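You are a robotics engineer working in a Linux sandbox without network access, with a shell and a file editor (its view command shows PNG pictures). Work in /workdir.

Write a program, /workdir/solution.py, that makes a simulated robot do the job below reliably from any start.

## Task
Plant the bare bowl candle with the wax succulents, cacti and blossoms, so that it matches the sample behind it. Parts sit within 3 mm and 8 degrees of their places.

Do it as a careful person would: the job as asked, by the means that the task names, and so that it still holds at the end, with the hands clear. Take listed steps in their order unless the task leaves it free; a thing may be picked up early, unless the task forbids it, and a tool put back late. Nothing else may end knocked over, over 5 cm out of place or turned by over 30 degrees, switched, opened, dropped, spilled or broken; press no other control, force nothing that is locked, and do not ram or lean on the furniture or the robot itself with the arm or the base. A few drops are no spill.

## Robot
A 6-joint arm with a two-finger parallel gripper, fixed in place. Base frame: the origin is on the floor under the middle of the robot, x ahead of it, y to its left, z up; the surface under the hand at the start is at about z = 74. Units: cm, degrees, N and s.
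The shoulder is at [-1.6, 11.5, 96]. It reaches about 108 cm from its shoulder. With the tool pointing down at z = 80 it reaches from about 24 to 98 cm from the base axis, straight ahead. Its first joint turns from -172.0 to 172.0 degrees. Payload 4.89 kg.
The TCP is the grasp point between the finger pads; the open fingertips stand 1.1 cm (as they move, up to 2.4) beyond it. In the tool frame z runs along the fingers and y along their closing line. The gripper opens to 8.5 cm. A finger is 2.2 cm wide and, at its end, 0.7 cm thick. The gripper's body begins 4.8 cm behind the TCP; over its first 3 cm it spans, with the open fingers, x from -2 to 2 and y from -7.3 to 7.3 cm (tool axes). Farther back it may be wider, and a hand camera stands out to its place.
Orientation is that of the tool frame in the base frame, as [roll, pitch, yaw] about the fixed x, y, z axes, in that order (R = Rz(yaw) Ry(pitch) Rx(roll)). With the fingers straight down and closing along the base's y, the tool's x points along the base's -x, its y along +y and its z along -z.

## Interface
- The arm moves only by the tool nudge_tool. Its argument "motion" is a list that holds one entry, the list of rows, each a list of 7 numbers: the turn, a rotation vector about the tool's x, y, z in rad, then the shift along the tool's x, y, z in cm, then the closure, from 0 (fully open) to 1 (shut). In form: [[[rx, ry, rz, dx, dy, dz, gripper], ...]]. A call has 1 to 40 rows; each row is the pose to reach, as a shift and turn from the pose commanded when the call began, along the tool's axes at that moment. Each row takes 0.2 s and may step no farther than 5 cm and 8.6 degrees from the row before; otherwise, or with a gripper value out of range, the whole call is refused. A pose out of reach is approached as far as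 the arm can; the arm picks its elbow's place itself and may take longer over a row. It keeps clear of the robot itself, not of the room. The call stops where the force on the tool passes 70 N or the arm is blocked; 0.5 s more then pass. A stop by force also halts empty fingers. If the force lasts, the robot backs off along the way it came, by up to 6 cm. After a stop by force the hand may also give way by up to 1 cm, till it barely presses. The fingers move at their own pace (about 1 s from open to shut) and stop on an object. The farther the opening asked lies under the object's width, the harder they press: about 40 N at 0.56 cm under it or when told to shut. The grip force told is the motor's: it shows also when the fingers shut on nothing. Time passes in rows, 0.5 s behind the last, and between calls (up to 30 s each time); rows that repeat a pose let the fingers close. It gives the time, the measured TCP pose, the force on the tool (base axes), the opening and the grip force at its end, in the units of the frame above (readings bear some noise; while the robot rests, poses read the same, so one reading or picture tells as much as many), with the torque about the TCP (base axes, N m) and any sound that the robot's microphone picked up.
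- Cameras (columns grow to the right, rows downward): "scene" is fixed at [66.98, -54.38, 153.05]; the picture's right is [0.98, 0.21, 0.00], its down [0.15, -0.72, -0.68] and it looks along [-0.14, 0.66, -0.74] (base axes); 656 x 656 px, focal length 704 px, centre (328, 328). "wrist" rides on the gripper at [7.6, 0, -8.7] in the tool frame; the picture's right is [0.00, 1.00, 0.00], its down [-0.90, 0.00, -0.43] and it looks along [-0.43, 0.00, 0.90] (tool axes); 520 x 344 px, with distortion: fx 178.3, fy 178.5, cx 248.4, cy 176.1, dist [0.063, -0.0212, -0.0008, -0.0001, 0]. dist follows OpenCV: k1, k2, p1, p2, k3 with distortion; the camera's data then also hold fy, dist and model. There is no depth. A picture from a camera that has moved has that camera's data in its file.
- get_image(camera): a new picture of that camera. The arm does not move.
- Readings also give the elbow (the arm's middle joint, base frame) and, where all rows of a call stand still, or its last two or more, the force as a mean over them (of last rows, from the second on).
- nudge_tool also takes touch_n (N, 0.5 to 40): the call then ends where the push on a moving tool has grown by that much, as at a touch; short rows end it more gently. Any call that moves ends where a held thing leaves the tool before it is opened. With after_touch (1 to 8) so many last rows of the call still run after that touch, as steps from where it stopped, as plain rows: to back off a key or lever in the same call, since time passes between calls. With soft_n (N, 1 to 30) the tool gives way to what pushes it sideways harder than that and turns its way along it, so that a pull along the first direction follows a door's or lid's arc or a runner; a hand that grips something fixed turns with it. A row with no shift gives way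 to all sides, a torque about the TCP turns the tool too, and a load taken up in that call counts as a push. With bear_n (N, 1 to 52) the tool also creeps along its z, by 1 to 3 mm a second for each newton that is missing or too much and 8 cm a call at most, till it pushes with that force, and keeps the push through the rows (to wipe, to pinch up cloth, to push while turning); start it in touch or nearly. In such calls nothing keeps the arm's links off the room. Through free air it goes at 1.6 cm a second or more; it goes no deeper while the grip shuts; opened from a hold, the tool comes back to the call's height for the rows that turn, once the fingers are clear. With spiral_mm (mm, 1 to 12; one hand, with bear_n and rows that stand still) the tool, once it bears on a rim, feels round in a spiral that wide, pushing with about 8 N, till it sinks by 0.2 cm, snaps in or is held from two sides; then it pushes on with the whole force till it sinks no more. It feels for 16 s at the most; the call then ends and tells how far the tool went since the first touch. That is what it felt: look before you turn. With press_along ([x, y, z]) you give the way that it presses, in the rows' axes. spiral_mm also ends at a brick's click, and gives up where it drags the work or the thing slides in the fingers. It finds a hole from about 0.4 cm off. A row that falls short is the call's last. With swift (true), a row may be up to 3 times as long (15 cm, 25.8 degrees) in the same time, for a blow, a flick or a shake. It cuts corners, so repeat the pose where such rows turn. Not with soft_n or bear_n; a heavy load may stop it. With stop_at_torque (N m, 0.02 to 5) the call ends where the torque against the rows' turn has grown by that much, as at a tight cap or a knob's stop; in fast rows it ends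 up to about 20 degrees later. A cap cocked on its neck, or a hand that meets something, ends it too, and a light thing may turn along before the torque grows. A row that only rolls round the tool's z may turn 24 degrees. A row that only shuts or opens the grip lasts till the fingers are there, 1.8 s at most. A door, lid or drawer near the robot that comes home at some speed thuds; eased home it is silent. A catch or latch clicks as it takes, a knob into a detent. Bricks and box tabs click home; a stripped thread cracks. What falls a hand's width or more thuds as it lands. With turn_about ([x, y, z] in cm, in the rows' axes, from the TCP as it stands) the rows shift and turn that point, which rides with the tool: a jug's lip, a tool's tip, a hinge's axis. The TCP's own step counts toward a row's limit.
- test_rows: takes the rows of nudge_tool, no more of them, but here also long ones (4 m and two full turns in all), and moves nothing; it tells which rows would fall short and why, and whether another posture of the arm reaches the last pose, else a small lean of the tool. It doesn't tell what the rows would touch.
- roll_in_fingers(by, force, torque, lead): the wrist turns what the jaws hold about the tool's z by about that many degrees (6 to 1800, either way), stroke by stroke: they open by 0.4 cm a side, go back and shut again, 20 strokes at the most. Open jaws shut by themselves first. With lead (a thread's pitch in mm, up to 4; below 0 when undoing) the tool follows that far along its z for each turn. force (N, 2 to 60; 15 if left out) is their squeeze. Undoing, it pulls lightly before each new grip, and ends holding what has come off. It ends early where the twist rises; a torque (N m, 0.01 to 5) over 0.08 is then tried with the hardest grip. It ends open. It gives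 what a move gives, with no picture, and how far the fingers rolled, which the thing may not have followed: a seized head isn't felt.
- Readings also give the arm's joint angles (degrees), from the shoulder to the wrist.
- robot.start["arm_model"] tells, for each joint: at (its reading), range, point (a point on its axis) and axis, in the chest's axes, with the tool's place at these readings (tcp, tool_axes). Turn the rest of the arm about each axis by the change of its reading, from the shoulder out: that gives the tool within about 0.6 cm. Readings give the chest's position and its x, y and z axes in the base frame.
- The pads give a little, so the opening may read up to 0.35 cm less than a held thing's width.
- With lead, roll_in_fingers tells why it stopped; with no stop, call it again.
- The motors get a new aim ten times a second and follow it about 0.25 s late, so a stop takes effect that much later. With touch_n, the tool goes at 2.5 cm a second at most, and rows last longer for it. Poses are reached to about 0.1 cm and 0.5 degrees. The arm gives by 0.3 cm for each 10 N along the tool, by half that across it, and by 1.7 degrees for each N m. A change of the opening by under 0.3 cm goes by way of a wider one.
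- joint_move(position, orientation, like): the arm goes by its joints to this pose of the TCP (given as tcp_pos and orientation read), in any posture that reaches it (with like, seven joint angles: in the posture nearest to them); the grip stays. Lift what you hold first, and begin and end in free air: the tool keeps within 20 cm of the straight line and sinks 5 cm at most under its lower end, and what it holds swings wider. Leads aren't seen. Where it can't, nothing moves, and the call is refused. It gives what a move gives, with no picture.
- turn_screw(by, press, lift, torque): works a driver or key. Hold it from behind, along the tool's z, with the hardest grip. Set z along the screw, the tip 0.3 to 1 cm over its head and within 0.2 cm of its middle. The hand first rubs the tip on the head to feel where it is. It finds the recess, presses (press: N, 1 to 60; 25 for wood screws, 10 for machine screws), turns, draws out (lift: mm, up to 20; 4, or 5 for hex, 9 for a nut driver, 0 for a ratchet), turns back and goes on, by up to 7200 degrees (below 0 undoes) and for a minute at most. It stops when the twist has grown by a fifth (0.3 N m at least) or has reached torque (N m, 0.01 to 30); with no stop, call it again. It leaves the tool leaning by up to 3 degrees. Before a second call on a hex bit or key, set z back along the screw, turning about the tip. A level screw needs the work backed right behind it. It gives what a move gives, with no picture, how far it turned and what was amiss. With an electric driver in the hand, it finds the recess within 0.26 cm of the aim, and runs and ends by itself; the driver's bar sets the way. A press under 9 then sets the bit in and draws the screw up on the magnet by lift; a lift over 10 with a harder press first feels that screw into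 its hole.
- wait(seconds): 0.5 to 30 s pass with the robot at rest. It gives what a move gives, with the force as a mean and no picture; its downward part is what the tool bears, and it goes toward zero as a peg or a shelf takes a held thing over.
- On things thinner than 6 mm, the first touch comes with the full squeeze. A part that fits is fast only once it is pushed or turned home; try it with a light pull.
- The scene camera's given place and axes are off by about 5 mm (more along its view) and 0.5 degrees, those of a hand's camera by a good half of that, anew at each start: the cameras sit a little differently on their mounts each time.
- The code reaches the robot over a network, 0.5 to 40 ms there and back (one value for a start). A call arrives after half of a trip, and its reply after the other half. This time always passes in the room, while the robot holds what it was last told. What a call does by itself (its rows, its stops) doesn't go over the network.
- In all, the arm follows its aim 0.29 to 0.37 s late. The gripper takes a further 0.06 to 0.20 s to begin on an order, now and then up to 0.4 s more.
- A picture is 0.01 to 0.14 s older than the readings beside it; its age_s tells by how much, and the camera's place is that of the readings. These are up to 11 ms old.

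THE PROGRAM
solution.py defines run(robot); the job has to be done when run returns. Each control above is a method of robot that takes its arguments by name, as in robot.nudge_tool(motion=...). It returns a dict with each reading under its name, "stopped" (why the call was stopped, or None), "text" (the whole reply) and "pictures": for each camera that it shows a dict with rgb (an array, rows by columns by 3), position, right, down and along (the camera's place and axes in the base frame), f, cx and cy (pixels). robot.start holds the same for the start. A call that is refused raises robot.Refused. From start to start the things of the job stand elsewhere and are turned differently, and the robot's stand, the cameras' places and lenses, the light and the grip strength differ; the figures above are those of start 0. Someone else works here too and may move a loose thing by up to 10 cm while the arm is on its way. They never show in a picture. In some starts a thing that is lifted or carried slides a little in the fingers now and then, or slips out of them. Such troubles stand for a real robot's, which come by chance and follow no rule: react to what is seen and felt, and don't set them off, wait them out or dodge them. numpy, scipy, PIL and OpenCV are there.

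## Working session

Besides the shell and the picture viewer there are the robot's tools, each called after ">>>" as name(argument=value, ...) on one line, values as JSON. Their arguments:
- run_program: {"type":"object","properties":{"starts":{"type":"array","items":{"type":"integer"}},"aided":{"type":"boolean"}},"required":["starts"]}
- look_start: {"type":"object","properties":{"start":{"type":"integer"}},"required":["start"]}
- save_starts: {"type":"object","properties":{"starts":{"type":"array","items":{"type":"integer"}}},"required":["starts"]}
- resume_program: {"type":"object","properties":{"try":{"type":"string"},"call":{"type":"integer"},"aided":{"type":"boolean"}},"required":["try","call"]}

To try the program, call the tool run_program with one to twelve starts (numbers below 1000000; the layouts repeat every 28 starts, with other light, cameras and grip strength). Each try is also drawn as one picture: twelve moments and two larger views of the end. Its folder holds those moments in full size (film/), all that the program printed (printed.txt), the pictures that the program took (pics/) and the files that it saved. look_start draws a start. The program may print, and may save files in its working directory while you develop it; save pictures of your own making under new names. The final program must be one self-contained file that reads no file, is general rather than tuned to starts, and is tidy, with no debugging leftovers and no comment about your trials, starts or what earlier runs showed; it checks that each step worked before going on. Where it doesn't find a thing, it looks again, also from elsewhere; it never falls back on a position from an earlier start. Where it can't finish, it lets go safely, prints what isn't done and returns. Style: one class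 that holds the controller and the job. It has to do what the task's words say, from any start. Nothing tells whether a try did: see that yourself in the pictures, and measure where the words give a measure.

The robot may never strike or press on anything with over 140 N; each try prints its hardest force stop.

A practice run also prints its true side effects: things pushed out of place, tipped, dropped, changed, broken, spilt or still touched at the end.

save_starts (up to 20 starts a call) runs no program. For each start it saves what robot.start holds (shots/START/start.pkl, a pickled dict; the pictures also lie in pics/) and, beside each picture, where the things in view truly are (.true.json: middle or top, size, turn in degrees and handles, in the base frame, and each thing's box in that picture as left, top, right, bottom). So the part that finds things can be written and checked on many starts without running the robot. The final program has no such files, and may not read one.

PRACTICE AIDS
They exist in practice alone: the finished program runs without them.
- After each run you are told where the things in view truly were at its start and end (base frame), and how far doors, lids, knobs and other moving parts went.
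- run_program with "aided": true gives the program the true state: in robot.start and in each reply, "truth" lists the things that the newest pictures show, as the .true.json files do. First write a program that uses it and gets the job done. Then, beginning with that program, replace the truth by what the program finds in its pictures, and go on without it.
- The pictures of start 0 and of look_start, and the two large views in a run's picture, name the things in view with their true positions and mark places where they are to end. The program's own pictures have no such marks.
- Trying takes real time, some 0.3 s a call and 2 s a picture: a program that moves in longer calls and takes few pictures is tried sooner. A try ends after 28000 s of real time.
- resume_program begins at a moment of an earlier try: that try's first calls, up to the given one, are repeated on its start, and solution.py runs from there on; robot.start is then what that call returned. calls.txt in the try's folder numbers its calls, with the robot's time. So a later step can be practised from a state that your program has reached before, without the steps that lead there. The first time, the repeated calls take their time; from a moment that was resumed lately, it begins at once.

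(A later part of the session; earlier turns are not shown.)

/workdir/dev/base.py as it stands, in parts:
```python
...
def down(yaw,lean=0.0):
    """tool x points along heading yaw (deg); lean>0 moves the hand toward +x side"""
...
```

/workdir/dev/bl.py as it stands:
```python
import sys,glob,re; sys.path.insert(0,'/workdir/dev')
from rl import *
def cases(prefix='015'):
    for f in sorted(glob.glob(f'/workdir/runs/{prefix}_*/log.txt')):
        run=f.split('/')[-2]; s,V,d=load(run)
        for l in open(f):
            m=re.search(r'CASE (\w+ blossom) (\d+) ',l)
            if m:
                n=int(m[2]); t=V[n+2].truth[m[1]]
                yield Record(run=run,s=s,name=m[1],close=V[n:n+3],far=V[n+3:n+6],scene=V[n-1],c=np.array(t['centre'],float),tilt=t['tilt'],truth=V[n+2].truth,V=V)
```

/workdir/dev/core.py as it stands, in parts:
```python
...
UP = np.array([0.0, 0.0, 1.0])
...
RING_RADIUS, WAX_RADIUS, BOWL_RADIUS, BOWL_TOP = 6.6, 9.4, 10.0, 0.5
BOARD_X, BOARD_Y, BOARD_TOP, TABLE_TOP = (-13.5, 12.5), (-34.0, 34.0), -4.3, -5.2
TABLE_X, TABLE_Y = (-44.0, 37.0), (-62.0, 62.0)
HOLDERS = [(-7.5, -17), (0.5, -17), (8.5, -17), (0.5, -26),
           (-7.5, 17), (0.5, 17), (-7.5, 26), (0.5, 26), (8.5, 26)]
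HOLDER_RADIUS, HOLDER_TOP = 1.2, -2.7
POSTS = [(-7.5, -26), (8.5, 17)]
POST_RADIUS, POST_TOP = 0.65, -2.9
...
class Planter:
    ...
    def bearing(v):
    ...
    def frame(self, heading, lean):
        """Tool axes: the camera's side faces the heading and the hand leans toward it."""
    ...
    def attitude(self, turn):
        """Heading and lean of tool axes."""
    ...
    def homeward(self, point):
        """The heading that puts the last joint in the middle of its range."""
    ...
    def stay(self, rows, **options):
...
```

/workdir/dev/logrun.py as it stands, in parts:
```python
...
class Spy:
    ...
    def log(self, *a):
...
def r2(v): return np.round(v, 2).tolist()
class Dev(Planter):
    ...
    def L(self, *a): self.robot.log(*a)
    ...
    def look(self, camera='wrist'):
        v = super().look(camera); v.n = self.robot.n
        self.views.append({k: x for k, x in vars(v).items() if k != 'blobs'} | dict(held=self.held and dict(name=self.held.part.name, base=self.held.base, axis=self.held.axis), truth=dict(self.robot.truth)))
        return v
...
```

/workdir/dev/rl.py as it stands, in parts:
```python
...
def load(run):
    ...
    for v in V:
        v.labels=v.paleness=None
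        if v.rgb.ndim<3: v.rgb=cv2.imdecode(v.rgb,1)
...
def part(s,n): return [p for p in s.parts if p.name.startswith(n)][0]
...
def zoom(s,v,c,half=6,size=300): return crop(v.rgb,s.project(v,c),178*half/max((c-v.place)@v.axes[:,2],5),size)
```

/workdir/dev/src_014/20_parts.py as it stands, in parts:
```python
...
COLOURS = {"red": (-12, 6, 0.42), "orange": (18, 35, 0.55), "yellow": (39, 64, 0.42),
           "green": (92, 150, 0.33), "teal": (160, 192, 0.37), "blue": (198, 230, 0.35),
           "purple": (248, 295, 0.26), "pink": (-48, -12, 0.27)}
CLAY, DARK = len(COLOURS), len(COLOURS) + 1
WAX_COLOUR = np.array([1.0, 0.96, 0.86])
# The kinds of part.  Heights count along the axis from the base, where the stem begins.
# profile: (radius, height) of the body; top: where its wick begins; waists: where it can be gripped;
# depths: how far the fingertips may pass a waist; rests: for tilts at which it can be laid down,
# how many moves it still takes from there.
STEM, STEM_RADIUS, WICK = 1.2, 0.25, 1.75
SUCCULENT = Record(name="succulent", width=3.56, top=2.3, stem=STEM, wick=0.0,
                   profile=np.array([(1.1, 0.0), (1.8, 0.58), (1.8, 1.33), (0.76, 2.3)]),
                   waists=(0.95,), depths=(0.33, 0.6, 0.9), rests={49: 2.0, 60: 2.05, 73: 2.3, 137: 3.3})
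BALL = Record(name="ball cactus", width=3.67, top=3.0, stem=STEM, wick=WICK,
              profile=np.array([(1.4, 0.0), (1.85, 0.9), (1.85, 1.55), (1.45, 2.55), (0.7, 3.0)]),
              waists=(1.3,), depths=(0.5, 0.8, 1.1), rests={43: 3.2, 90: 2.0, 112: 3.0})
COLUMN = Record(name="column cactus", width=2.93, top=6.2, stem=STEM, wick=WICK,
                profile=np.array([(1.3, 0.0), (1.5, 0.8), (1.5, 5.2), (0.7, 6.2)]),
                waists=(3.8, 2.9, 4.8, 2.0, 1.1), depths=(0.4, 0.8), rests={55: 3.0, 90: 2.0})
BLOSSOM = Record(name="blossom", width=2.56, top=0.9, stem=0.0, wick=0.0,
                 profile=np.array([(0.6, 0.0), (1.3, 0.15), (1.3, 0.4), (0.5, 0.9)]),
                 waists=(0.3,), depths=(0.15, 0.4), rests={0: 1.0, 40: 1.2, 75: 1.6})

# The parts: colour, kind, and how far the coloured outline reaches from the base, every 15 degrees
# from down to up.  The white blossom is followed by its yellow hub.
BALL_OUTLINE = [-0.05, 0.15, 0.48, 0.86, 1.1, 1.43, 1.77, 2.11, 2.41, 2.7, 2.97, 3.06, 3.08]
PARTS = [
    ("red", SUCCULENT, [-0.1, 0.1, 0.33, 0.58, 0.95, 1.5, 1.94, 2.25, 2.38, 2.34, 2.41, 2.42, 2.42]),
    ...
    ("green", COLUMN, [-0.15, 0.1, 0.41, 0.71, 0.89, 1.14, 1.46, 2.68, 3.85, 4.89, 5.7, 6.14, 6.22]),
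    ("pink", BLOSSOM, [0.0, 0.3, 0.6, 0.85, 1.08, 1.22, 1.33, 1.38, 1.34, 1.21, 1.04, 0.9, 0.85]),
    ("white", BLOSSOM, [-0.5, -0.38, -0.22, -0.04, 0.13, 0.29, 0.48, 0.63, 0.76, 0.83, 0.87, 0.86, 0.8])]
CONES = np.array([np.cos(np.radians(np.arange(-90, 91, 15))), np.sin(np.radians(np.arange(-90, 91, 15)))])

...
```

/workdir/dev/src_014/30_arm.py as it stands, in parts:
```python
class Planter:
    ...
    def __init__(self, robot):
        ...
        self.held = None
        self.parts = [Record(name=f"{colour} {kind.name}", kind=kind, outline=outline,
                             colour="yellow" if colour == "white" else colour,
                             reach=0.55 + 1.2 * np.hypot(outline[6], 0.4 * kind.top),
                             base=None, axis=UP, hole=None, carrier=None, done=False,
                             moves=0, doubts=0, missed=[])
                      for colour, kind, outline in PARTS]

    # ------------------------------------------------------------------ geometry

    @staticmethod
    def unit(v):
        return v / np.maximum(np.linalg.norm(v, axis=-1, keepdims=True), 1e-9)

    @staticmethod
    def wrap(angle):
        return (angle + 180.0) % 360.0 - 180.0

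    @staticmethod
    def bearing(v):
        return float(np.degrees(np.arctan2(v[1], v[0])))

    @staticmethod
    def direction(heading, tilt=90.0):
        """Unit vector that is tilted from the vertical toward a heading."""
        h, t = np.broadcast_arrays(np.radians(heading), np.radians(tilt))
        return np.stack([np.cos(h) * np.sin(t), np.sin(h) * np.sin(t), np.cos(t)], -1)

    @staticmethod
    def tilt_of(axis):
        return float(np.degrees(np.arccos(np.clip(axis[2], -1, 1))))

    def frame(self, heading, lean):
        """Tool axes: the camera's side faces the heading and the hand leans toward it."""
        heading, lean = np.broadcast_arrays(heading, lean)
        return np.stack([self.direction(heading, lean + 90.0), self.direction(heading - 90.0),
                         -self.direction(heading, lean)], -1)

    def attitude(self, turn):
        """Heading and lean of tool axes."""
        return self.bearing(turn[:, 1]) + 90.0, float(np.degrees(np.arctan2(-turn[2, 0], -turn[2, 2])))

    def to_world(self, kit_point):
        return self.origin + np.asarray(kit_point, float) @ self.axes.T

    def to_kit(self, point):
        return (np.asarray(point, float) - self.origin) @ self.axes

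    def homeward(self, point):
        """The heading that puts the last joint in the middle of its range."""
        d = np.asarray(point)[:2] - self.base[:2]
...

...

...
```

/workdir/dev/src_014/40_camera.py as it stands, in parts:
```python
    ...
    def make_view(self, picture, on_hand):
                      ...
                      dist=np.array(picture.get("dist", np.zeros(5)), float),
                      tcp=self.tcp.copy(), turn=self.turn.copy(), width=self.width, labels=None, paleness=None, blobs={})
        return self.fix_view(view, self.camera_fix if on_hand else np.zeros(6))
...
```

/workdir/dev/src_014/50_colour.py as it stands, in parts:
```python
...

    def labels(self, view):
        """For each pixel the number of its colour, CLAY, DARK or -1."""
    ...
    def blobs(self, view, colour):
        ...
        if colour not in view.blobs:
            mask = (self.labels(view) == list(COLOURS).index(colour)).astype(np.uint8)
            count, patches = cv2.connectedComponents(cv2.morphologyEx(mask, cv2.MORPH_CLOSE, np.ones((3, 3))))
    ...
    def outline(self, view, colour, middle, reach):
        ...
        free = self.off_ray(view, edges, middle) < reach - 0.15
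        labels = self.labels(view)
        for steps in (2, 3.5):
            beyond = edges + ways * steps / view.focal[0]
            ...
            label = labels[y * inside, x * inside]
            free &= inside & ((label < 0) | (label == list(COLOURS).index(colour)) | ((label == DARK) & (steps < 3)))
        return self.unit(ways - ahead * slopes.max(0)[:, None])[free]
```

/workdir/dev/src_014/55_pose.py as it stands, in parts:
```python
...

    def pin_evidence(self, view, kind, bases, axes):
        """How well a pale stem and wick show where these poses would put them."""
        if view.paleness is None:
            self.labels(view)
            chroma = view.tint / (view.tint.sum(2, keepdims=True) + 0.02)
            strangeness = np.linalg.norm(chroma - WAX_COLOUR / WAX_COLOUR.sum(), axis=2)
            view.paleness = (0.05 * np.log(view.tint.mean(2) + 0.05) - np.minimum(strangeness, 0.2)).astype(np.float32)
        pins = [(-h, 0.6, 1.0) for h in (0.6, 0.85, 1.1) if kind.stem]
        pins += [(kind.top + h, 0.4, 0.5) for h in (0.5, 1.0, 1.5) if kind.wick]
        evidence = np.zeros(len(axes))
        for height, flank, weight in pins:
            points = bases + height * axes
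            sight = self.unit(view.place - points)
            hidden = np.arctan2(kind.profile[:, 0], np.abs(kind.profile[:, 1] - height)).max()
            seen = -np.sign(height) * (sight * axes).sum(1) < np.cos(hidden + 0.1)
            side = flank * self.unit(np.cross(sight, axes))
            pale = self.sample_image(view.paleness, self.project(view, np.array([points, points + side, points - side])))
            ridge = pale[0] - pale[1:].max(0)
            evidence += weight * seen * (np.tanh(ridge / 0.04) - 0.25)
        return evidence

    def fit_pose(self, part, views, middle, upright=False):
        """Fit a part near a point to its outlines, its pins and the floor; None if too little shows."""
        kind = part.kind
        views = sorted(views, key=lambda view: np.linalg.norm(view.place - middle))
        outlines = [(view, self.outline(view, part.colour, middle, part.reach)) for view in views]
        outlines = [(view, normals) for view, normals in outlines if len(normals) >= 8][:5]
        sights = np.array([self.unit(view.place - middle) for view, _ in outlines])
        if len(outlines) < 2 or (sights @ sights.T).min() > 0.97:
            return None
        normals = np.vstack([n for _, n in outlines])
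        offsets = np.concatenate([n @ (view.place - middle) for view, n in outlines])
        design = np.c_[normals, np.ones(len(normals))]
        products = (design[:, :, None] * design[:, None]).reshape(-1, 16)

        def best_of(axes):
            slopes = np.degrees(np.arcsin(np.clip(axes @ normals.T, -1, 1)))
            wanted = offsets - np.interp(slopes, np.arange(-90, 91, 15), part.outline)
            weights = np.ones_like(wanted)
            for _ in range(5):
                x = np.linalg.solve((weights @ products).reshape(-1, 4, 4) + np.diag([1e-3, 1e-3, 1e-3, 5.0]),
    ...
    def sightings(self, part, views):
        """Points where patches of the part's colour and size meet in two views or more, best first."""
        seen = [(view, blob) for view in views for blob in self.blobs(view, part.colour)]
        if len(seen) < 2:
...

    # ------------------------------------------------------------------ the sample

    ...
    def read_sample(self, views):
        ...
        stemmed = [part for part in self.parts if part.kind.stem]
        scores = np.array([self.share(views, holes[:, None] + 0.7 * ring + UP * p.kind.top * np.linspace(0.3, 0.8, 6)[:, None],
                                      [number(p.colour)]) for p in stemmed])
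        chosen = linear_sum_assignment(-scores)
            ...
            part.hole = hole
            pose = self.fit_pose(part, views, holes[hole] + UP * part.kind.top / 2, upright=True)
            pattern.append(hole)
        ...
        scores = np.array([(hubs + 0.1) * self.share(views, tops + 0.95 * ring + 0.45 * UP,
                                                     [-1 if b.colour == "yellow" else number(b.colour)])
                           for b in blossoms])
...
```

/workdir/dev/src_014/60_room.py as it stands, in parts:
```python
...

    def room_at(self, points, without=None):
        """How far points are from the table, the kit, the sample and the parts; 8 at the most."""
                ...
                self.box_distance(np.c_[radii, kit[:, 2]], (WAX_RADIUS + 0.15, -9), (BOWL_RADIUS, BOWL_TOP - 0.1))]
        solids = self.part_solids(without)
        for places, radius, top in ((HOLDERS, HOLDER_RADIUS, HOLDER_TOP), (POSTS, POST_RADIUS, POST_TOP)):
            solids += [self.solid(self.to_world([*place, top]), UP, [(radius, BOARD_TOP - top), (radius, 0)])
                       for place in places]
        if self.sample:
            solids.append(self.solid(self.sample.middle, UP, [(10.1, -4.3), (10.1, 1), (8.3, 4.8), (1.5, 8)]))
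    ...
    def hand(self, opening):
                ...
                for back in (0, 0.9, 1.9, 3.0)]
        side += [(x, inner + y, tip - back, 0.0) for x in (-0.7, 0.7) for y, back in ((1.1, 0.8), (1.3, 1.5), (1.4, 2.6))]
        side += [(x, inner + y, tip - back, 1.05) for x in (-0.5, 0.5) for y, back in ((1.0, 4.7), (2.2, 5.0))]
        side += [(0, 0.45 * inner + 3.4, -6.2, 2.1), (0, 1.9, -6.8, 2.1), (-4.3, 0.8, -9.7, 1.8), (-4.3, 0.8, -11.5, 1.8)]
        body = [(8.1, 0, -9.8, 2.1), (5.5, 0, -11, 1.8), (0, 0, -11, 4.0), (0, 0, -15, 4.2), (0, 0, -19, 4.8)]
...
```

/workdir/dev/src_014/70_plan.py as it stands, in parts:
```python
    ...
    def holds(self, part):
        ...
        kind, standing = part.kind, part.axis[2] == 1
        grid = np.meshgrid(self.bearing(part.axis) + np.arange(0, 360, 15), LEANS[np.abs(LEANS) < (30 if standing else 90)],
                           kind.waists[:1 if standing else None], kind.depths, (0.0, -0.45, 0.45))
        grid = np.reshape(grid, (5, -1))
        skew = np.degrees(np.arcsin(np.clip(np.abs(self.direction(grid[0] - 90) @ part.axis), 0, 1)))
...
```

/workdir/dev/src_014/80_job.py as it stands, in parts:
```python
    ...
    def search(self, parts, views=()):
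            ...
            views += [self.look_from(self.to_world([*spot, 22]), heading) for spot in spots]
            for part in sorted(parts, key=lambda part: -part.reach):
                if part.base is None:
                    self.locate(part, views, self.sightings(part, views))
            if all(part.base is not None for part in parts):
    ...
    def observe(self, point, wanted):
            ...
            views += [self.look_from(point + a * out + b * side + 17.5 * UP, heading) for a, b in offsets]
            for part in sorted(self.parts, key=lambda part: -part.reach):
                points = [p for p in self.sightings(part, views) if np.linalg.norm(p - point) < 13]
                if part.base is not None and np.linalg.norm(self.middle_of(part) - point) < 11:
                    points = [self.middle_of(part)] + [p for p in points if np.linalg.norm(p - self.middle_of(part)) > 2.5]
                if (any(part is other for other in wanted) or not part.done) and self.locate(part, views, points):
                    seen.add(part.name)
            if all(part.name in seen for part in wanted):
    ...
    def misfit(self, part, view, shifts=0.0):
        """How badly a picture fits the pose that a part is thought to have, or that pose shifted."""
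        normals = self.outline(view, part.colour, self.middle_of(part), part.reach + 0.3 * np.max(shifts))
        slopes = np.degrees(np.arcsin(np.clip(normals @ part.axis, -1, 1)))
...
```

```bash
cd /workdir && python3 - <<'E'
import re
def sub(f,a,b,n=1):
    p=f'/workdir/src/{f}'; t=open(p).read(); assert t.count(a)>=1,(f,a); assert n!=1 or t.count(a)==1,(f,a,t.count(a)); open(p,'w').write(t.replace(a,b))
sub('20_parts.py','''# from down to up.  The white blossom is followed by its yellow hub.
''','''# from down to up.  While the white blossom lies face up, it is followed by its yellow hub.
HUB_OUTLINE = [-0.5, -0.38, -0.22, -0.04, 0.13, 0.29, 0.48, 0.63, 0.76, 0.83, 0.87, 0.86, 0.8]
PETAL_OUTLINE = [0.0, 0.3, 0.6, 0.85, 1.08, 1.22, 1.33, 1.38, 1.34, 1.21, 1.04, 0.9, 0.85]
''')
sub('20_parts.py','''    ("pink", BLOSSOM, [0.0, 0.3, 0.6, 0.85, 1.08, 1.22, 1.33, 1.38, 1.34, 1.21, 1.04, 0.9, 0.85]),
    ("white", BLOSSOM, [-0.5, -0.38, -0.22, -0.04, 0.13, 0.29, 0.48, 0.63, 0.76, 0.83, 0.87, 0.86, 0.8])]
''','''    ("pink", BLOSSOM, PETAL_OUTLINE),
    ("white", BLOSSOM, PETAL_OUTLINE)]
SLOPES = np.arange(-90, 91, 15)
''')
sub('20_parts.py','np.array([np.cos(np.radians(np.arange(-90, 91, 15))), np.sin(np.radians(np.arange(-90, 91, 15)))])','np.array([np.cos(np.radians(SLOPES)), np.sin(np.radians(SLOPES))])')
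sub('20_parts.py','rests={0: 1.0, 40: 1.2, 75: 1.6})','rests={0: 1.0, 40: 1.2, 60: 1.4, 73.5: 1.6, 82: 2.4, 91: 3.0})')
sub('30_arm.py','''        self.parts = [Record(name=f"{colour} {kind.name}", kind=kind, outline=outline,
                             colour="yellow" if colour == "white" else colour,
                             reach=0.55 + 1.2 * np.hypot(outline[6], 0.4 * kind.top),
                             base=None, axis=UP, hole=None, carrier=None, done=False,
                             moves=0, doubts=0, missed=[])
                      for colour, kind, outline in PARTS]
''','''        self.parts = [self.make_part(*entry) for entry in PARTS]

    @staticmethod
    def make_part(colour, kind, outline):
        """The record of a part; its guises are the coloured shapes by which it is known in pictures."""
        shapes = [("yellow", HUB_OUTLINE)] * (colour == "white") + [(colour, outline)]
        guises = [Record(colour=hue, outline=shape, reach=0.55 + 1.2 * np.hypot(shape[6], 0.4 * kind.top))
                  for hue, shape in shapes]
        return Record(name=f"{colour} {kind.name}", colour=colour, kind=kind, guises=guises, guise=guises[0],
                      base=None, axis=UP, hole=None, carrier=None, done=False, moves=0, doubts=0, missed=[])
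''')
sub('40_camera.py','''                      tcp=self.tcp.copy(), turn=self.turn.copy(), width=self.width, labels=None, paleness=None, blobs={})''','''                      maps=None, blobs={})''')
s=open('/workdir/src/50_colour.py').read()
a=s.index('    def labels(self'); b=s.index('    @staticmethod\n    def off_ray')
s=s[:a]+'''    @staticmethod
    def without_threads(mask):
        core = cv2.erode(mask.astype(np.uint8), np.ones((3, 3), np.uint8))
        return mask & (cv2.dilate(core, np.ones((5, 5), np.uint8)) > 0)

    def maps(self, view):
        """For each pixel: the number of its colour (or CLAY, DARK, -1), and how white, yellow and pale it is."""
        if view.maps is None:
            tint = (view.rgb * (self.gains if view.on_hand else 1.0) / 255).astype(np.float32)
            smooth = cv2.GaussianBlur(tint, (0, 0), 0.6)
            hue, saturation, value = cv2.split(cv2.cvtColor(smooth, cv2.COLOR_RGB2HSV))
            labels = np.full(hue.shape, -1, np.int8)
            labels[(hue > 6) & (hue < 20) & (saturation > 0.36)] = CLAY
            labels[value < 0.2] = DARK
            for i, (low, high, least) in enumerate(COLOURS.values()):
                in_range = (hue - low) % 360 < high - low
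                labels[self.without_threads(in_range & (saturation > least) & (saturation * value > 0.055))] = i
            smooth = cv2.GaussianBlur(tint, (0, 0), 0.9)
            red, green, blue = cv2.split(smooth / (smooth.sum(2, keepdims=True) + 0.02))
            white = (np.abs(red - blue - 0.016) < 0.016) & (np.abs(2 * green - red - blue - 0.006) < 0.012)
            yellow = cv2.dilate(np.minimum(red, green) - blue, np.ones((3, 3), np.uint8)) > 0.09
            chroma = tint / (tint.sum(2, keepdims=True) + 0.02)
            strangeness = np.minimum(np.linalg.norm(chroma - WAX_COLOUR / WAX_COLOUR.sum(), axis=2), 0.2)
            view.maps = Record(labels=labels, white=self.without_threads(white & (value > 0.3)),
                               yellow=yellow.astype(np.float32),
                               pale=(0.05 * np.log(tint.mean(2) + 0.05) - strangeness).astype(np.float32))
        return view.maps

    def mask(self, view, colour):
        maps = self.maps(view)
        return maps.white if colour == "white" else maps.labels == list(COLOURS).index(colour)

    def blobs(self, view, colour):
        """The patches of a colour: their rays, mean ray and solid angle."""
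        if colour not in view.blobs:
            mask = self.mask(view, colour).astype(np.uint8)
            count, patches = cv2.connectedComponents(cv2.morphologyEx(mask, cv2.MORPH_CLOSE, np.ones((3, 3))))
            pixels = np.argwhere(mask)[:, ::-1]
            numbers = patches[mask > 0]
            view.blobs[colour] = []
            for i in range(1, count):
                if 9 <= np.count_nonzero(numbers == i) < 30000:
                    rays = self.rays(view, pixels[numbers == i])
                    weights = (rays @ view.axes[:, 2]) ** 3 / view.focal.prod()
                    view.blobs[colour].append(Record(rays=rays, ray=self.unit(weights @ rays), extent=weights.sum()))
        return view.blobs[colour]

'''+s[b:]
s=s.replace('''        labels = self.labels(view)
        for steps''','''        labels, own = self.maps(view).labels, self.mask(view, colour)
        for steps''').replace('''free &= inside & ((label < 0) | (label == list(COLOURS).index(colour)) | ((label == DARK) & (steps < 3)))''','''free &= inside & ((label < 0) | own[y * inside, x * inside] | ((label == DARK) & (steps < 3)))''')
open('/workdir/src/50_colour.py','w').write(s)

s=open('/workdir/src/55_pose.py').read()
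a=s.index('    def pin_evidence'); b=s.index('    # ------------------------------------------------------------------ the sample')
s=s[:a]+'''    def pin_evidence(self, view, kind, bases, axes):
        """How well a pale stem and wick show where these poses would put them."""
        pins = [(-h, 0.6, 1.0) for h in (0.6, 0.85, 1.1)]
        pins += [(kind.top + h, 0.4, 0.5) for h in (0.5, 1.0, 1.5) if kind.wick]
        evidence = np.zeros(len(axes))
        for height, flank, weight in pins:
            points = bases + height * axes
            sight = self.unit(view.place - points)
            hidden = np.arctan2(kind.profile[:, 0], np.abs(kind.profile[:, 1] - height)).max()
            seen = -np.sign(height) * (sight * axes).sum(1) < np.cos(hidden + 0.1)
            side = flank * self.unit(np.cross(sight, axes))
            pixels = self.project(view, np.array([points, points + side, points - side]))
            pale = self.sample_image(self.maps(view).pale, pixels)
            evidence += weight * seen * (np.tanh((pale[0] - pale[1:].max(0)) / 0.04) - 0.25)
        return evidence

    def hub_evidence(self, view, kind, bases, axes):
        """How well a blossom's yellow hub shows from the front and stays hidden from behind in these poses."""
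        hubs = bases + (kind.top - 0.15) * axes
        facing = (self.unit(view.place - hubs) * axes).sum(1)
        yellow = self.sample_image(self.maps(view).yellow, self.project(view, hubs))
        return np.tanh(5 * (facing + 0.25)) * (6 * yellow - 2.5)

    def fit_pose(self, part, guise, views, middle, upright=False):
        """Fit a part near a point to its outlines, its pins or hub and the floor; None if too little shows."""
        kind = part.kind
        views = sorted(views, key=lambda view: np.linalg.norm(view.place - middle))
        outlines = [(view, self.outline(view, guise.colour, middle, guise.reach)) for view in views]
        outlines = [(view, normals) for view, normals in outlines if len(normals) >= 8][:5]
        sights = np.array([self.unit(view.place - middle) for view, _ in outlines])
        if len(outlines) < 2 or (sights @ sights.T).min() > 0.97:
            return None
        normals = np.vstack([n for _, n in outlines])
        offsets = np.concatenate([n @ (view.place - middle) for view, n in outlines])
        design = np.c_[normals, np.ones(len(normals))]
        products = (design[:, :, None] * design[:, None]).reshape(-1, 16)
        evidence = self.pin_evidence if kind.stem else self.hub_evidence

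        def best_of(axes):
            slopes = np.degrees(np.arcsin(np.clip(axes @ normals.T, -1, 1)))
            wanted = offsets - np.interp(slopes, SLOPES, guise.outline)
            weights = np.ones_like(wanted)
            for _ in range(5):
                x = np.linalg.solve((weights @ products).reshape(-1, 4, 4) + np.diag([1e-3, 1e-3, 1e-3, 5.0]),
                                    ((weights * wanted) @ design)[..., None])[..., 0]
                misses = (x @ design.T - wanted) / 0.15
                weights = 1 / (1 + misses ** 2)
            bases = middle + x[:, :3]
            hover = self.hover(kind, bases, axes)
            misfit = np.log1p(misses ** 2).mean(1) + (x[:, 3] / 0.4) ** 2
            cost = 24 * len(outlines) * misfit + 5 * np.log1p((hover / np.where(hover > 0, 0.35, 0.25)) ** 2)
            cost -= 2 * sum(evidence(view, kind, bases, axes) for view, _ in outlines)
            i = cost.argmin()
            return Record(base=bases[i], axis=axes[i], misfit=misfit[i], hover=hover[i], cost=cost[i],
                          planes=len(normals), guise=guise)

        if upright or guise.outline is HUB_OUTLINE:
            return best_of(UP[None])
        count = np.arange(900)
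        pose = best_of(self.direction(137.508 * count, np.degrees(np.arccos(1 - count / 449.5))))
        pose = best_of(self.unit(pose.axis + 0.025 * (np.indices((7, 7, 7)).reshape(3, -1).T - 3)))
        level = best_of(UP[None] if kind.stem else np.array([UP, -UP]))
        return level if level.cost < pose.cost + 5 or pose.axis @ level.axis > 0.97 else pose

    @staticmethod
    def middle_of(part):
        return part.base + part.axis * part.kind.top / 2

    def sightings(self, part, guise, views):
        """Points where patches of the guise's colour and size meet in two views or more, best first."""
        seen = [(view, blob) for view in views for blob in self.blobs(view, guise.colour)]
        if len(seen) < 2:
            return []
        places, rays = np.array([view.place for view, _ in seen]), np.array([blob.ray for _, blob in seen])
        sizes = np.sqrt([blob.extent / np.pi for _, blob in seen])
        across = np.eye(3) - rays[:, :, None] * rays[:, None]
        i, j = np.nonzero(np.triu((rays @ rays.T < 0.985) & np.any(places[:, None] != places, axis=2)))
        pulls = across @ places[..., None]
        points = np.linalg.solve(across[i] + across[j], pulls[i] + pulls[j])[..., 0]
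        kit, heights = self.to_kit(points)[:, :2], points[:, 2] - self.floor(points, part.kind)
        points = points[(heights > -0.5) & (heights < 4.5 + part.kind.top / 2)
                        & np.all((kit > [TABLE_X[0], TABLE_Y[0]]) & (kit < [TABLE_X[1] + 2, TABLE_Y[1]]), axis=1)
                        & (np.linalg.norm((points - self.sample.middle)[:, :2], axis=1) > BOWL_RADIUS + 0.3)]
        offsets = points[:, None] - places
        misses = np.linalg.norm(np.cross(offsets, rays), axis=2)
        radii = (offsets * rays).sum(2) * sizes
        agree = (misses < 0.4 * guise.reach) & (radii > 0.5 * guise.outline[6]) & (radii < 0.75 * guise.reach)
        votes = (agree * (1 - misses / guise.reach)).sum(1) * (agree.sum(1) >= 2)
        found = []
        for k in np.argsort(-votes)[:np.count_nonzero(votes)]:
            if all(np.linalg.norm(points[k] - other) > 2.5 for other in found):
                found.append(points[k])
        return found[:8 if guise.colour == "white" else 5]

    def best_pose(self, part, guise, views, points):
        """The pose that fits best near one of the points and lies in no larger thing of that colour, or None."""
        rivals = [self.solid(other.base, other.axis, other.kind.profile) for other in self.parts
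                  if other.colour == guise.colour and other.base is not None and other.guise.reach > guise.reach]
        if guise.colour == "white":
            rivals = self.stand_solids(0.4)
        poses = []
        for point in points:
            for _ in range(3):
                pose = self.fit_pose(part, guise, views, point)
                if pose is None:
                    break
                point, before = pose.base + pose.axis * part.kind.top / 2, point
                if np.linalg.norm(point - before) < 0.3:
                    break
            if pose and pose.misfit < 0.95 and -0.8 < pose.hover < 3 \\
                    and all(self.distance(rival, point) > 0 for rival in rivals):
                poses.append(pose)
        return min(poses, key=lambda pose: pose.misfit + 0.15 * abs(pose.hover) + 8 / pose.planes, default=None)

    def locate(self, part, views, around=None, thorough=True):
        """Take a part's pose from the views, anywhere or round a point; False if none fits."""
        best = None
        for guise in part.guises if thorough else [part.guise]:
            points = self.sightings(part, guise, views)
            if around is not None:
                points = [p for p in points if np.linalg.norm(p - around) < 13]
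                if part.base is not None and np.linalg.norm((last := self.middle_of(part)) - around) < 11:
                    points = [last] + [p for p in points if np.linalg.norm(p - last) > 2.5]
            best = self.best_pose(part, guise, views, points) or best
            if best and abs(best.hover) < 0.3:
                break
        if best:
            resting = abs(best.axis[2]) == 1 and abs(best.hover) < 0.45
            part.base, part.axis, part.guise = best.base - resting * best.hover * UP, best.axis, best.guise
        return best is not None

'''+s[b:]
s=s.replace('self.labels(view)','self.maps(view).labels').replace('self.fit_pose(part, views, holes[hole]','self.fit_pose(part, part.guise, views, holes[hole]').replace('-1 if b.colour == "yellow"','-1 if b.colour == "white"')
open('/workdir/src/55_pose.py','w').write(s)
sub('60_room.py','''    def room_at(''','''    def stand_solids(self, extra_height=0.0):
        """The holders and posts on the board."""
        stands = ((HOLDERS, HOLDER_RADIUS, HOLDER_TOP), (POSTS, POST_RADIUS, POST_TOP))
        return [self.solid(self.to_world([*place, 0]), UP, [(radius, BOARD_TOP), (radius, top + extra_height)])
                for places, radius, top in stands for place in places]

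    def room_at(''')
sub('60_room.py','''        solids = self.part_solids(without)
        for places, radius, top in ((HOLDERS, HOLDER_RADIUS, HOLDER_TOP), (POSTS, POST_RADIUS, POST_TOP)):
            solids += [self.solid(self.to_world([*place, top]), UP, [(radius, BOARD_TOP - top), (radius, 0)])
                       for place in places]
''','''        solids = self.part_solids(without) + self.stand_solids()
''')
sub('55_pose.py','self.stand_solids(0.4)','self.stand_solids(0.25)')
sub('80_job.py','''            for part in sorted(parts, key=lambda part: -part.reach):
                if part.base is None:
                    self.locate(part, views, self.sightings(part, views))''','''            for part in sorted(parts, key=lambda part: -part.kind.top):
                if part.base is None:
                    self.locate(part, views)''')
sub('80_job.py','''            for part in sorted(self.parts, key=lambda part: -part.reach):
                points = [p for p in self.sightings(part, views) if np.linalg.norm(p - point) < 13]
                if part.base is not None and np.linalg.norm(self.middle_of(part) - point) < 11:
                    points = [self.middle_of(part)] + [p for p in points if np.linalg.norm(p - self.middle_of(part)) > 2.5]
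                if (any(part is other for other in wanted) or not part.done) and self.locate(part, views, points):
                    seen.add(part.name)''','''            for part in sorted(self.parts, key=lambda part: -part.kind.top):
                sought = any(part is other for other in wanted)
                if (sought or not part.done) and self.locate(part, views, point, thorough=sought):
                    seen.add(part.name)''')
sub('80_job.py','''        normals = self.outline(view, part.colour, self.middle_of(part), part.reach + 0.3 * np.max(shifts))''','''        guise = part.guise
        normals = self.outline(view, guise.colour, self.middle_of(part), guise.reach + 0.3 * np.max(shifts))''')
sub('80_job.py','np.interp(slopes, np.arange(-90, 91, 15), part.outline)','np.interp(slopes, SLOPES, guise.outline)')
sub('80_job.py','self.blobs(view, part.colour)','self.blobs(view, part.guise.colour)')
E
sed -i 's/v.labels=v.paleness=None/v.maps=None/' dev/rl.py
sed -i "s/self.views.append({k: x for k, x in vars(v).items() if k != 'blobs'} | dict(/self.views.append({k: x for k, x in vars(v).items() if k != 'blobs'} | dict(tcp=self.tcp, turn=self.turn, width=self.width, /" dev/logrun.py
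./build.sh
cat > dev/t_bl.py <<'E'
import sys,time; sys.path.insert(0,'/workdir/dev')
from bl import *
C=list(cases()); bad=0
for c in C:
    s=c.s; out=[]
    for views,around in ((c.close,c.c+[1,1,0]),(c.far,None)):
        for p in s.parts: p.base=None; p.guise=p.guises[0]
        for n in('yellow succ','pink ball'):
            q=part(s,n); t=c.truth[q.name]; s.locate(q,[v for v in c.V[:18] if v.on_hand])
        p=part(s,c.name); t0=time.time(); ok=s.locate(p,views,around)
        out.append((ok,ok and np.linalg.norm(s.middle_of(p)-c.c),ok and s.tilt_of(p.axis),p.guise.colour,time.time()-t0))
    wrong=[(not o[0]) or o[1]>(0.25,0.6)[i] or abs(o[2]-c.tilt)>(15,60)[i] for i,o in enumerate(out)]
    if any(wrong) or c.tilt>5: print(c.run[-3:],c.name[:5],np.round(s.to_kit(c.c),1),c.tilt,' | '.join(('%s e%.2f t%.0f %s %.1fs'%(('ok','BAD')[int(w)],*o[1:]) if o[0] else 'NONE') for o,w in zip(out,wrong)))
print(len(C))
E
python3 dev/t_bl.py
```

```text
301 white [11.6  0.5 -3.9] 180 ok e0.15 t180 white 0.1s | NONE
301 pink  [-18.9   7.5  -4.7] 0 NONE | ok e0.17 t0 pink 0.1s
302 white [ 9.8  5.7 -3.9] 0 ok e0.10 t0 yellow 0.1s | NONE
302 pink  [ 2.6 -8.2  0.8] 12 BAD e0.38 t0 pink 0.1s | ok e0.17 t14 pink 0.1s
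302 white [-4.9 -6.4  0.5] 0 ok e0.07 t0 yellow 0.1s | NONE
305 white [-6.9 -4.8  0.8] 12 BAD e0.33 t0 yellow 0.1s | ok e0.33 t0 yellow 0.1s
305 white [ -6.1 -18.7  -3.1] 59 BAD e0.13 t0 yellow 0.1s | BAD e25.01 t0 yellow 0.1s
305 white [ 1.  -2.5  1.3] 90 NONE | BAD e0.30 t0 yellow 0.2s
305 white [ -8.2 -13.7  -3.9] 180 ok e0.12 t165 white 0.1s | ok e0.24 t150 white 0.1s
305 pink  [-7.3 21.6 -3.9] 180 ok e0.13 t180 pink 0.1s | ok e0.14 t180 pink 0.1s
305 white [-5.9 -3.3  0.5] 0 ok e0.04 t0 yellow 0.1s | NONE
308 pink  [ 9.5 -6.2 -3.9] 180 ok e0.09 t180 pink 0.1s | NONE
309 white [-10.9  -1.6  -3.9] 180 ok e0.04 t180 white 0.1s | ok e0.05 t180 white 0.1s
312 white [-10.  -26.3  -3.9] 180 ok e0.07 t180 white 0.1s | ok e0.14 t180 white 0.1s
312 white [-5.3 19.4 -3.9] 180 BAD e0.36 t149 white 0.1s | ok e0.39 t149 white 0.1s
312 pink  [-21.7 -19.3  -4.8] 180 ok e0.12 t180 pink 0.1s | ok e0.15 t180 pink 0.1s
312 white [ 4.3 -4.   0.5] 180 ok e0.06 t180 white 0.1s | ok e0.06 t180 white 0.2s
312 white [ -9.9 -25.1  -3.9] 180 ok e0.09 t180 white 0.1s | ok e0.25 t157 white 0.1s
312 white [-16.8  -3.2  -4.8] 180 ok e0.10 t180 white 0.1s | ok e0.09 t180 white 0.1s
312 white [ 2.2 -1.8  0.5] 180 ok e0.10 t180 white 0.1s | ok e0.07 t180 white 0.2s
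313 white [-4.9  1.6  0.5] 0 ok e0.06 t0 yellow 0.1s | BAD e0.53 t151 white 0.2s
315 white [-5.  -5.5  0.5] 0 ok e0.08 t0 yellow 0.1s | NONE
63
```

```bash
cd /workdir && cat > /tmp/a.py <<'E'
import sys; sys.path.insert(0,'/workdir/dev')
from bl import *
C=list(cases()); ims=[]
sel=[c for c in C if c.run.endswith('301') and c.name[0]=='p'][-1:]+[c for c in C if c.tilt in (59,90)]
for c in sel:
    print([np.round(c.s.to_kit(v.truth[c.name]['centre']),1) for v in c.close+c.far])
    for v in c.close+c.far:
        ims.append(zoom(c.s,v,c.c,4,150))
    for v in c.close+c.far:
        w=Record(**vars(v)); m=c.s.maps(v); w.rgb=np.dstack([m.white*255,m.yellow*255,c.s.mask(v,'yellow')*255]).astype(np.uint8); ims.append(zoom(c.s,w,c.c,4,150))
grid(ims,6,'/workdir/pics/bl.png'); print(len(sel))
E
python3 /tmp/a.py
```

```text
[array([-18.9,   7.5,  -4.7]), array([-18.9,   7.5,  -4.7]), array([-18.9,   7.5,  -4.7]), array([-18.9,   7.5,  -4.7]), array([-18.9,   7.5,  -4.7]), array([-18.9,   7.5,  -4.7])]
[array([ -6.1, -18.7,  -3.1]), array([ -6.1, -18.7,  -3.1]), array([ -6.1, -18.7,  -3.1]), array([ -6.1, -18.7,  -3.1]), array([ -6.1, -18.7,  -3.1]), array([ -6.1, -18.7,  -3.1])]
[array([ 1. , -2.5,  1.3]), array([ 1. , -2.5,  1.3]), array([ 1. , -2.5,  1.3]), array([ 1. , -2.5,  1.3]), array([ 1. , -2.5,  1.3]), array([ 1. , -2.5,  1.3])]
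3
```

View /workdir/pics/bl.png

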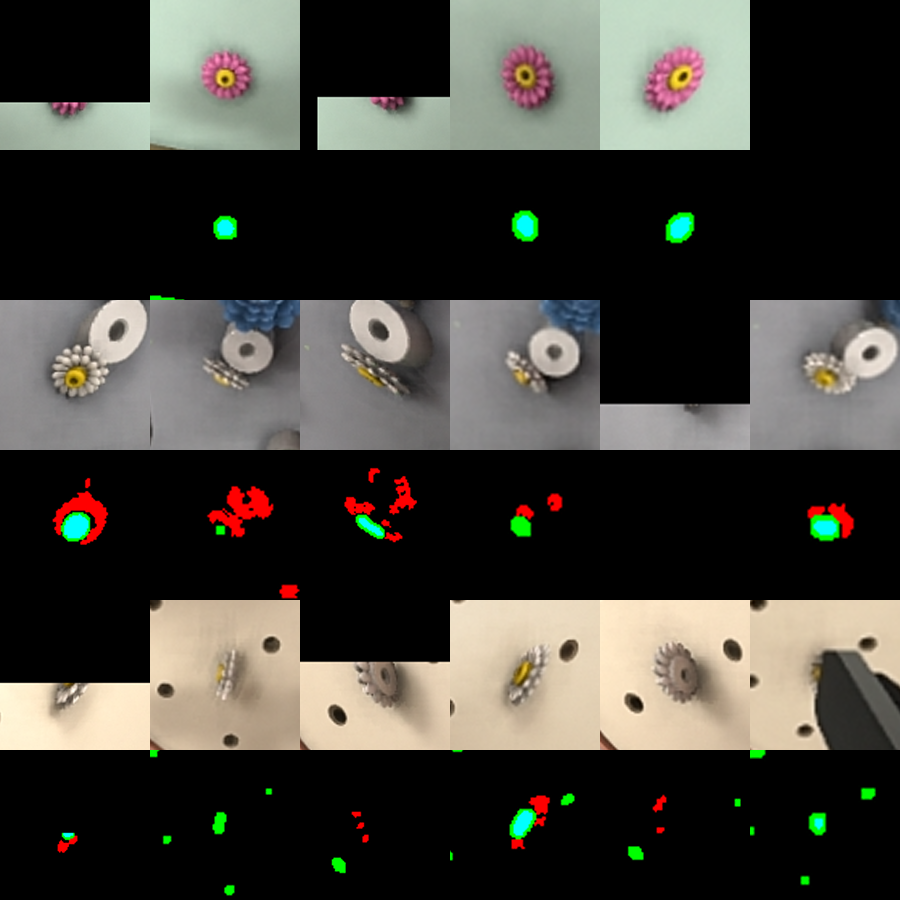

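```bash
cd /workdir && cat > /tmp/sub.py <<'E'
def sub(f,a,b,n=1):
    p=f'/workdir/src/{f}'; t=open(p).read(); assert t.count(a)>=1,(f,a); assert n!=1 or t.count(a)==1,(f,a,t.count(a)); open(p,'w').write(t.replace(a,b))
E
python3 - <<'E'
import sys; sys.path.insert(0,'/tmp')
from sub import sub
sub('20_parts.py','''# profile: (radius, height) of the body; top: where its wick begins; waists: where it can be gripped;
# depths: how far the fingertips may pass a waist; rests: for tilts at which it can be laid down,
# how many moves it still takes from there.''','''# stage: its turn in the job; profile: (radius, height) of the body; top: where its wick begins;
# waists: where it can be gripped; depths: how far the fingertips may pass a waist;
# rests: for tilts at which it can be laid down, how many moves it still takes from there.''')
sub('20_parts.py','name="succulent", ','name="succulent", stage=0, ')
sub('20_parts.py','name="ball cactus", ','name="ball cactus", stage=1, ')
sub('20_parts.py','name="column cactus", ','name="column cactus", stage=1, ')
sub('20_parts.py','name="blossom", ','name="blossom", stage=2, ')
sub('80_job.py','''            in_turn = not other.done and self.ready(other) and other.kind.wick == part.kind.wick \\
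                and other.kind.stem == part.kind.stem
''','''            in_turn = other.kind.stage == part.kind.stage and self.ready(other) and not other.done
''')
sub('55_pose.py','''        scores = np.array([self.share(views, holes[:, None] + 0.7 * ring + UP * p.kind.top * np.linspace(0.3, 0.8, 6)[:, None],
                                      [number(p.colour)]) for p in stemmed])''','''        rise = np.outer(np.linspace(0.3, 0.8, len(ring)), UP)
        scores = np.array([self.share(views, holes[:, None] + 0.7 * ring + p.kind.top * rise, [number(p.colour)])
                           for p in stemmed])''')
sub('60_room.py','''        side += [(x, inner + y, tip - back, 0.0) for x in (-0.7, 0.7) for y, back in ((1.1, 0.8), (1.3, 1.5), (1.4, 2.6))]''','''        side += [(x, inner + y, tip - back, 0.0) for x in (-0.7, 0.7)
                 for y, back in ((1.1, 0.8), (1.3, 1.5), (1.4, 2.6))]''')
sub('60_room.py','''        side += [(0, 0.45 * inner + 3.4, -6.2, 2.1), (0, 1.9, -6.8, 2.1), (-4.3, 0.8, -9.7, 1.8), (-4.3, 0.8, -11.5, 1.8)]''','''        side += [(0, 0.45 * inner + 3.4, -6.2, 2.1), (0, 1.9, -6.8, 2.1)]
        side += [(-4.3, 0.8, -9.7, 1.8), (-4.3, 0.8, -11.5, 1.8)]''')
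sub('70_plan.py','''        grid = np.meshgrid(self.bearing(part.axis) + np.arange(0, 360, 15), LEANS[np.abs(LEANS) < (30 if standing else 90)],
                           kind.waists[:1 if standing else None], kind.depths, (0.0, -0.45, 0.45))
        grid = np.reshape(grid, (5, -1))''','''        leans, heights = (LEANS[np.abs(LEANS) < 30], kind.waists[:1]) if standing else (LEANS, kind.waists)
        headings = self.bearing(part.axis) + np.arange(0, 360, 15)
        grid = np.reshape(np.meshgrid(headings, leans, heights, kind.depths, (0.0, -0.45, 0.45)), (5, -1))''')
E
./build.sh; awk 'length>120{print FILENAME": "FNR}' src/*.py
cat > dev/flip_part.py <<'E'

class Faulty(Dev):
    """Lets each blossom fall once, mostly face down."""
    dropped = ()
    def holds(self, part):
        hs = super().holds(part)
        if part.kind is BLOSSOM and part.name not in self.dropped:
            hs = [h for h in hs if h.lean == 27 and h.gap > 0.1] or hs
        return hs
    def put(self, plan):
        part = self.held.part
        if part.kind is not BLOSSOM or part.name in self.dropped: return super().put(plan)
        self.dropped += (part.name,)
        rng = np.random.default_rng(int(self.robot.start['pictures']['wrist']['rgb'].sum()) + len(self.dropped))
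        spot = [[rng.uniform(-11, 5), rng.choice([-1, 1]) * rng.uniform(13, 30), 2.5], [rng.uniform(-25, -15), rng.uniform(-25, 25), 1.5], [rng.uniform(-5, 5), rng.uniform(-5, 5), 13]][rng.choice(3, p=[.55, .2, .25])]
        at = self.to_world(spot); hs = self.bearing(self.axes[:, 0]) + np.arange(0, 360, 15.); turns = self.frame(hs, -80)
        g = self.clearance(np.tile(at + 2 * UP, (len(hs), 1)), turns, self.hand(3.3), part, (0, 5)); i = g.argmax()
        turn = turns[i] if g[i] > 0.3 else self.frame(self.homeward(at), 0)
        self.travel(at + 2 * UP, turn)
        o = self.opening; self.opening = self.width + 0.5; self.stay(3); self.opening = o; self.stay(4)
        self.L('  FAULT drop', part.name, r2(spot), 'gap %.1f' % g[i])
        return False
E
./build.sh logrun flip_part; cat > /tmp/a.py <<'E'
import sys; sys.path.insert(0,'/workdir/dev')
from bl import *
for c in cases():
    if c.tilt<100: continue
    s=c.s
    for p in s.parts: p.base=None
    s.parts[-2].carrier=s.parts[8]; s.parts[-1].carrier=s.parts[7]
    p=part(s,c.name); s.locate(p,c.close); pl=s.plan(p)
    print(c.run[-3:],np.round(s.to_kit(c.c)),round(s.tilt_of(p.axis)),pl and (pl.place,pl.hold.lean,pl.hold.waist.round(2),round(pl.hold.gap,2),round(s.attitude(pl.turn)[1]),round(pl.gap,2)))
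E
python3 /tmp/a.py
```

```text
301 [12.  0. -4.] 180 ('table', np.float64(0.0), array([0.  , 0.  , 2.19]), np.float64(-0.06), 0, np.float64(-0.06))
305 [ -8. -14.  -4.] 165 ('table', np.float64(-54.0), array([-0.45, -0.  ,  2.19]), np.float64(-0.01), 40, np.float64(-0.01))
305 [-7. 22. -4.] 180 ('table', np.float64(-62.0), array([-0.45, -0.  ,  2.19]), np.float64(-0.04), 44, np.float64(-0.04))
308 [10. -6. -4.] 180 ('table', np.float64(-62.0), array([-0.45, -0.  ,  2.19]), np.float64(-0.04), 44, np.float64(-0.04))
309 [-11.  -2.  -4.] 180 ('table', np.float64(9.0), array([-0.45, -0.  ,  2.19]), np.float64(0.21), 9, np.float64(0.21))
312 [-10. -26.  -4.] 180 ('table', np.float64(-62.0), array([-0.45, -0.  ,  2.19]), np.float64(-0.04), 44, np.float64(-0.04))
312 [-5. 19. -4.] 149 ('table', np.float64(18.0), array([0.  , 0.  , 2.19]), np.float64(0.19), -58, np.float64(0.19))
312 [-22. -19.  -5.] 180 ('table', np.float64(-62.0), array([-0.45, -0.  ,  2.19]), np.float64(-0.04), 44, np.float64(-0.04))
312 [ 4. -4.  0.] 180 ('table', np.float64(-62.0), array([-0.45, -0.  ,  2.19]), np.float64(-0.04), 44, np.float64(-0.04))
312 [-10. -25.  -4.] 180 ('table', np.float64(-62.0), array([-0.45, -0.  ,  2.19]), np.float64(-0.04), 44, np.float64(-0.04))
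312 [-17.  -3.  -5.] 180 ('table', np.float64(-62.0), array([-0.45, -0.  ,  2.19]), np.float64(-0.04), 44, np.float64(-0.04))
312 [ 2. -2.  0.] 180 ('table', np.float64(-62.0), array([-0.45, -0.  ,  2.19]), np.float64(-0.04), 44, np.float64(-0.04))
```

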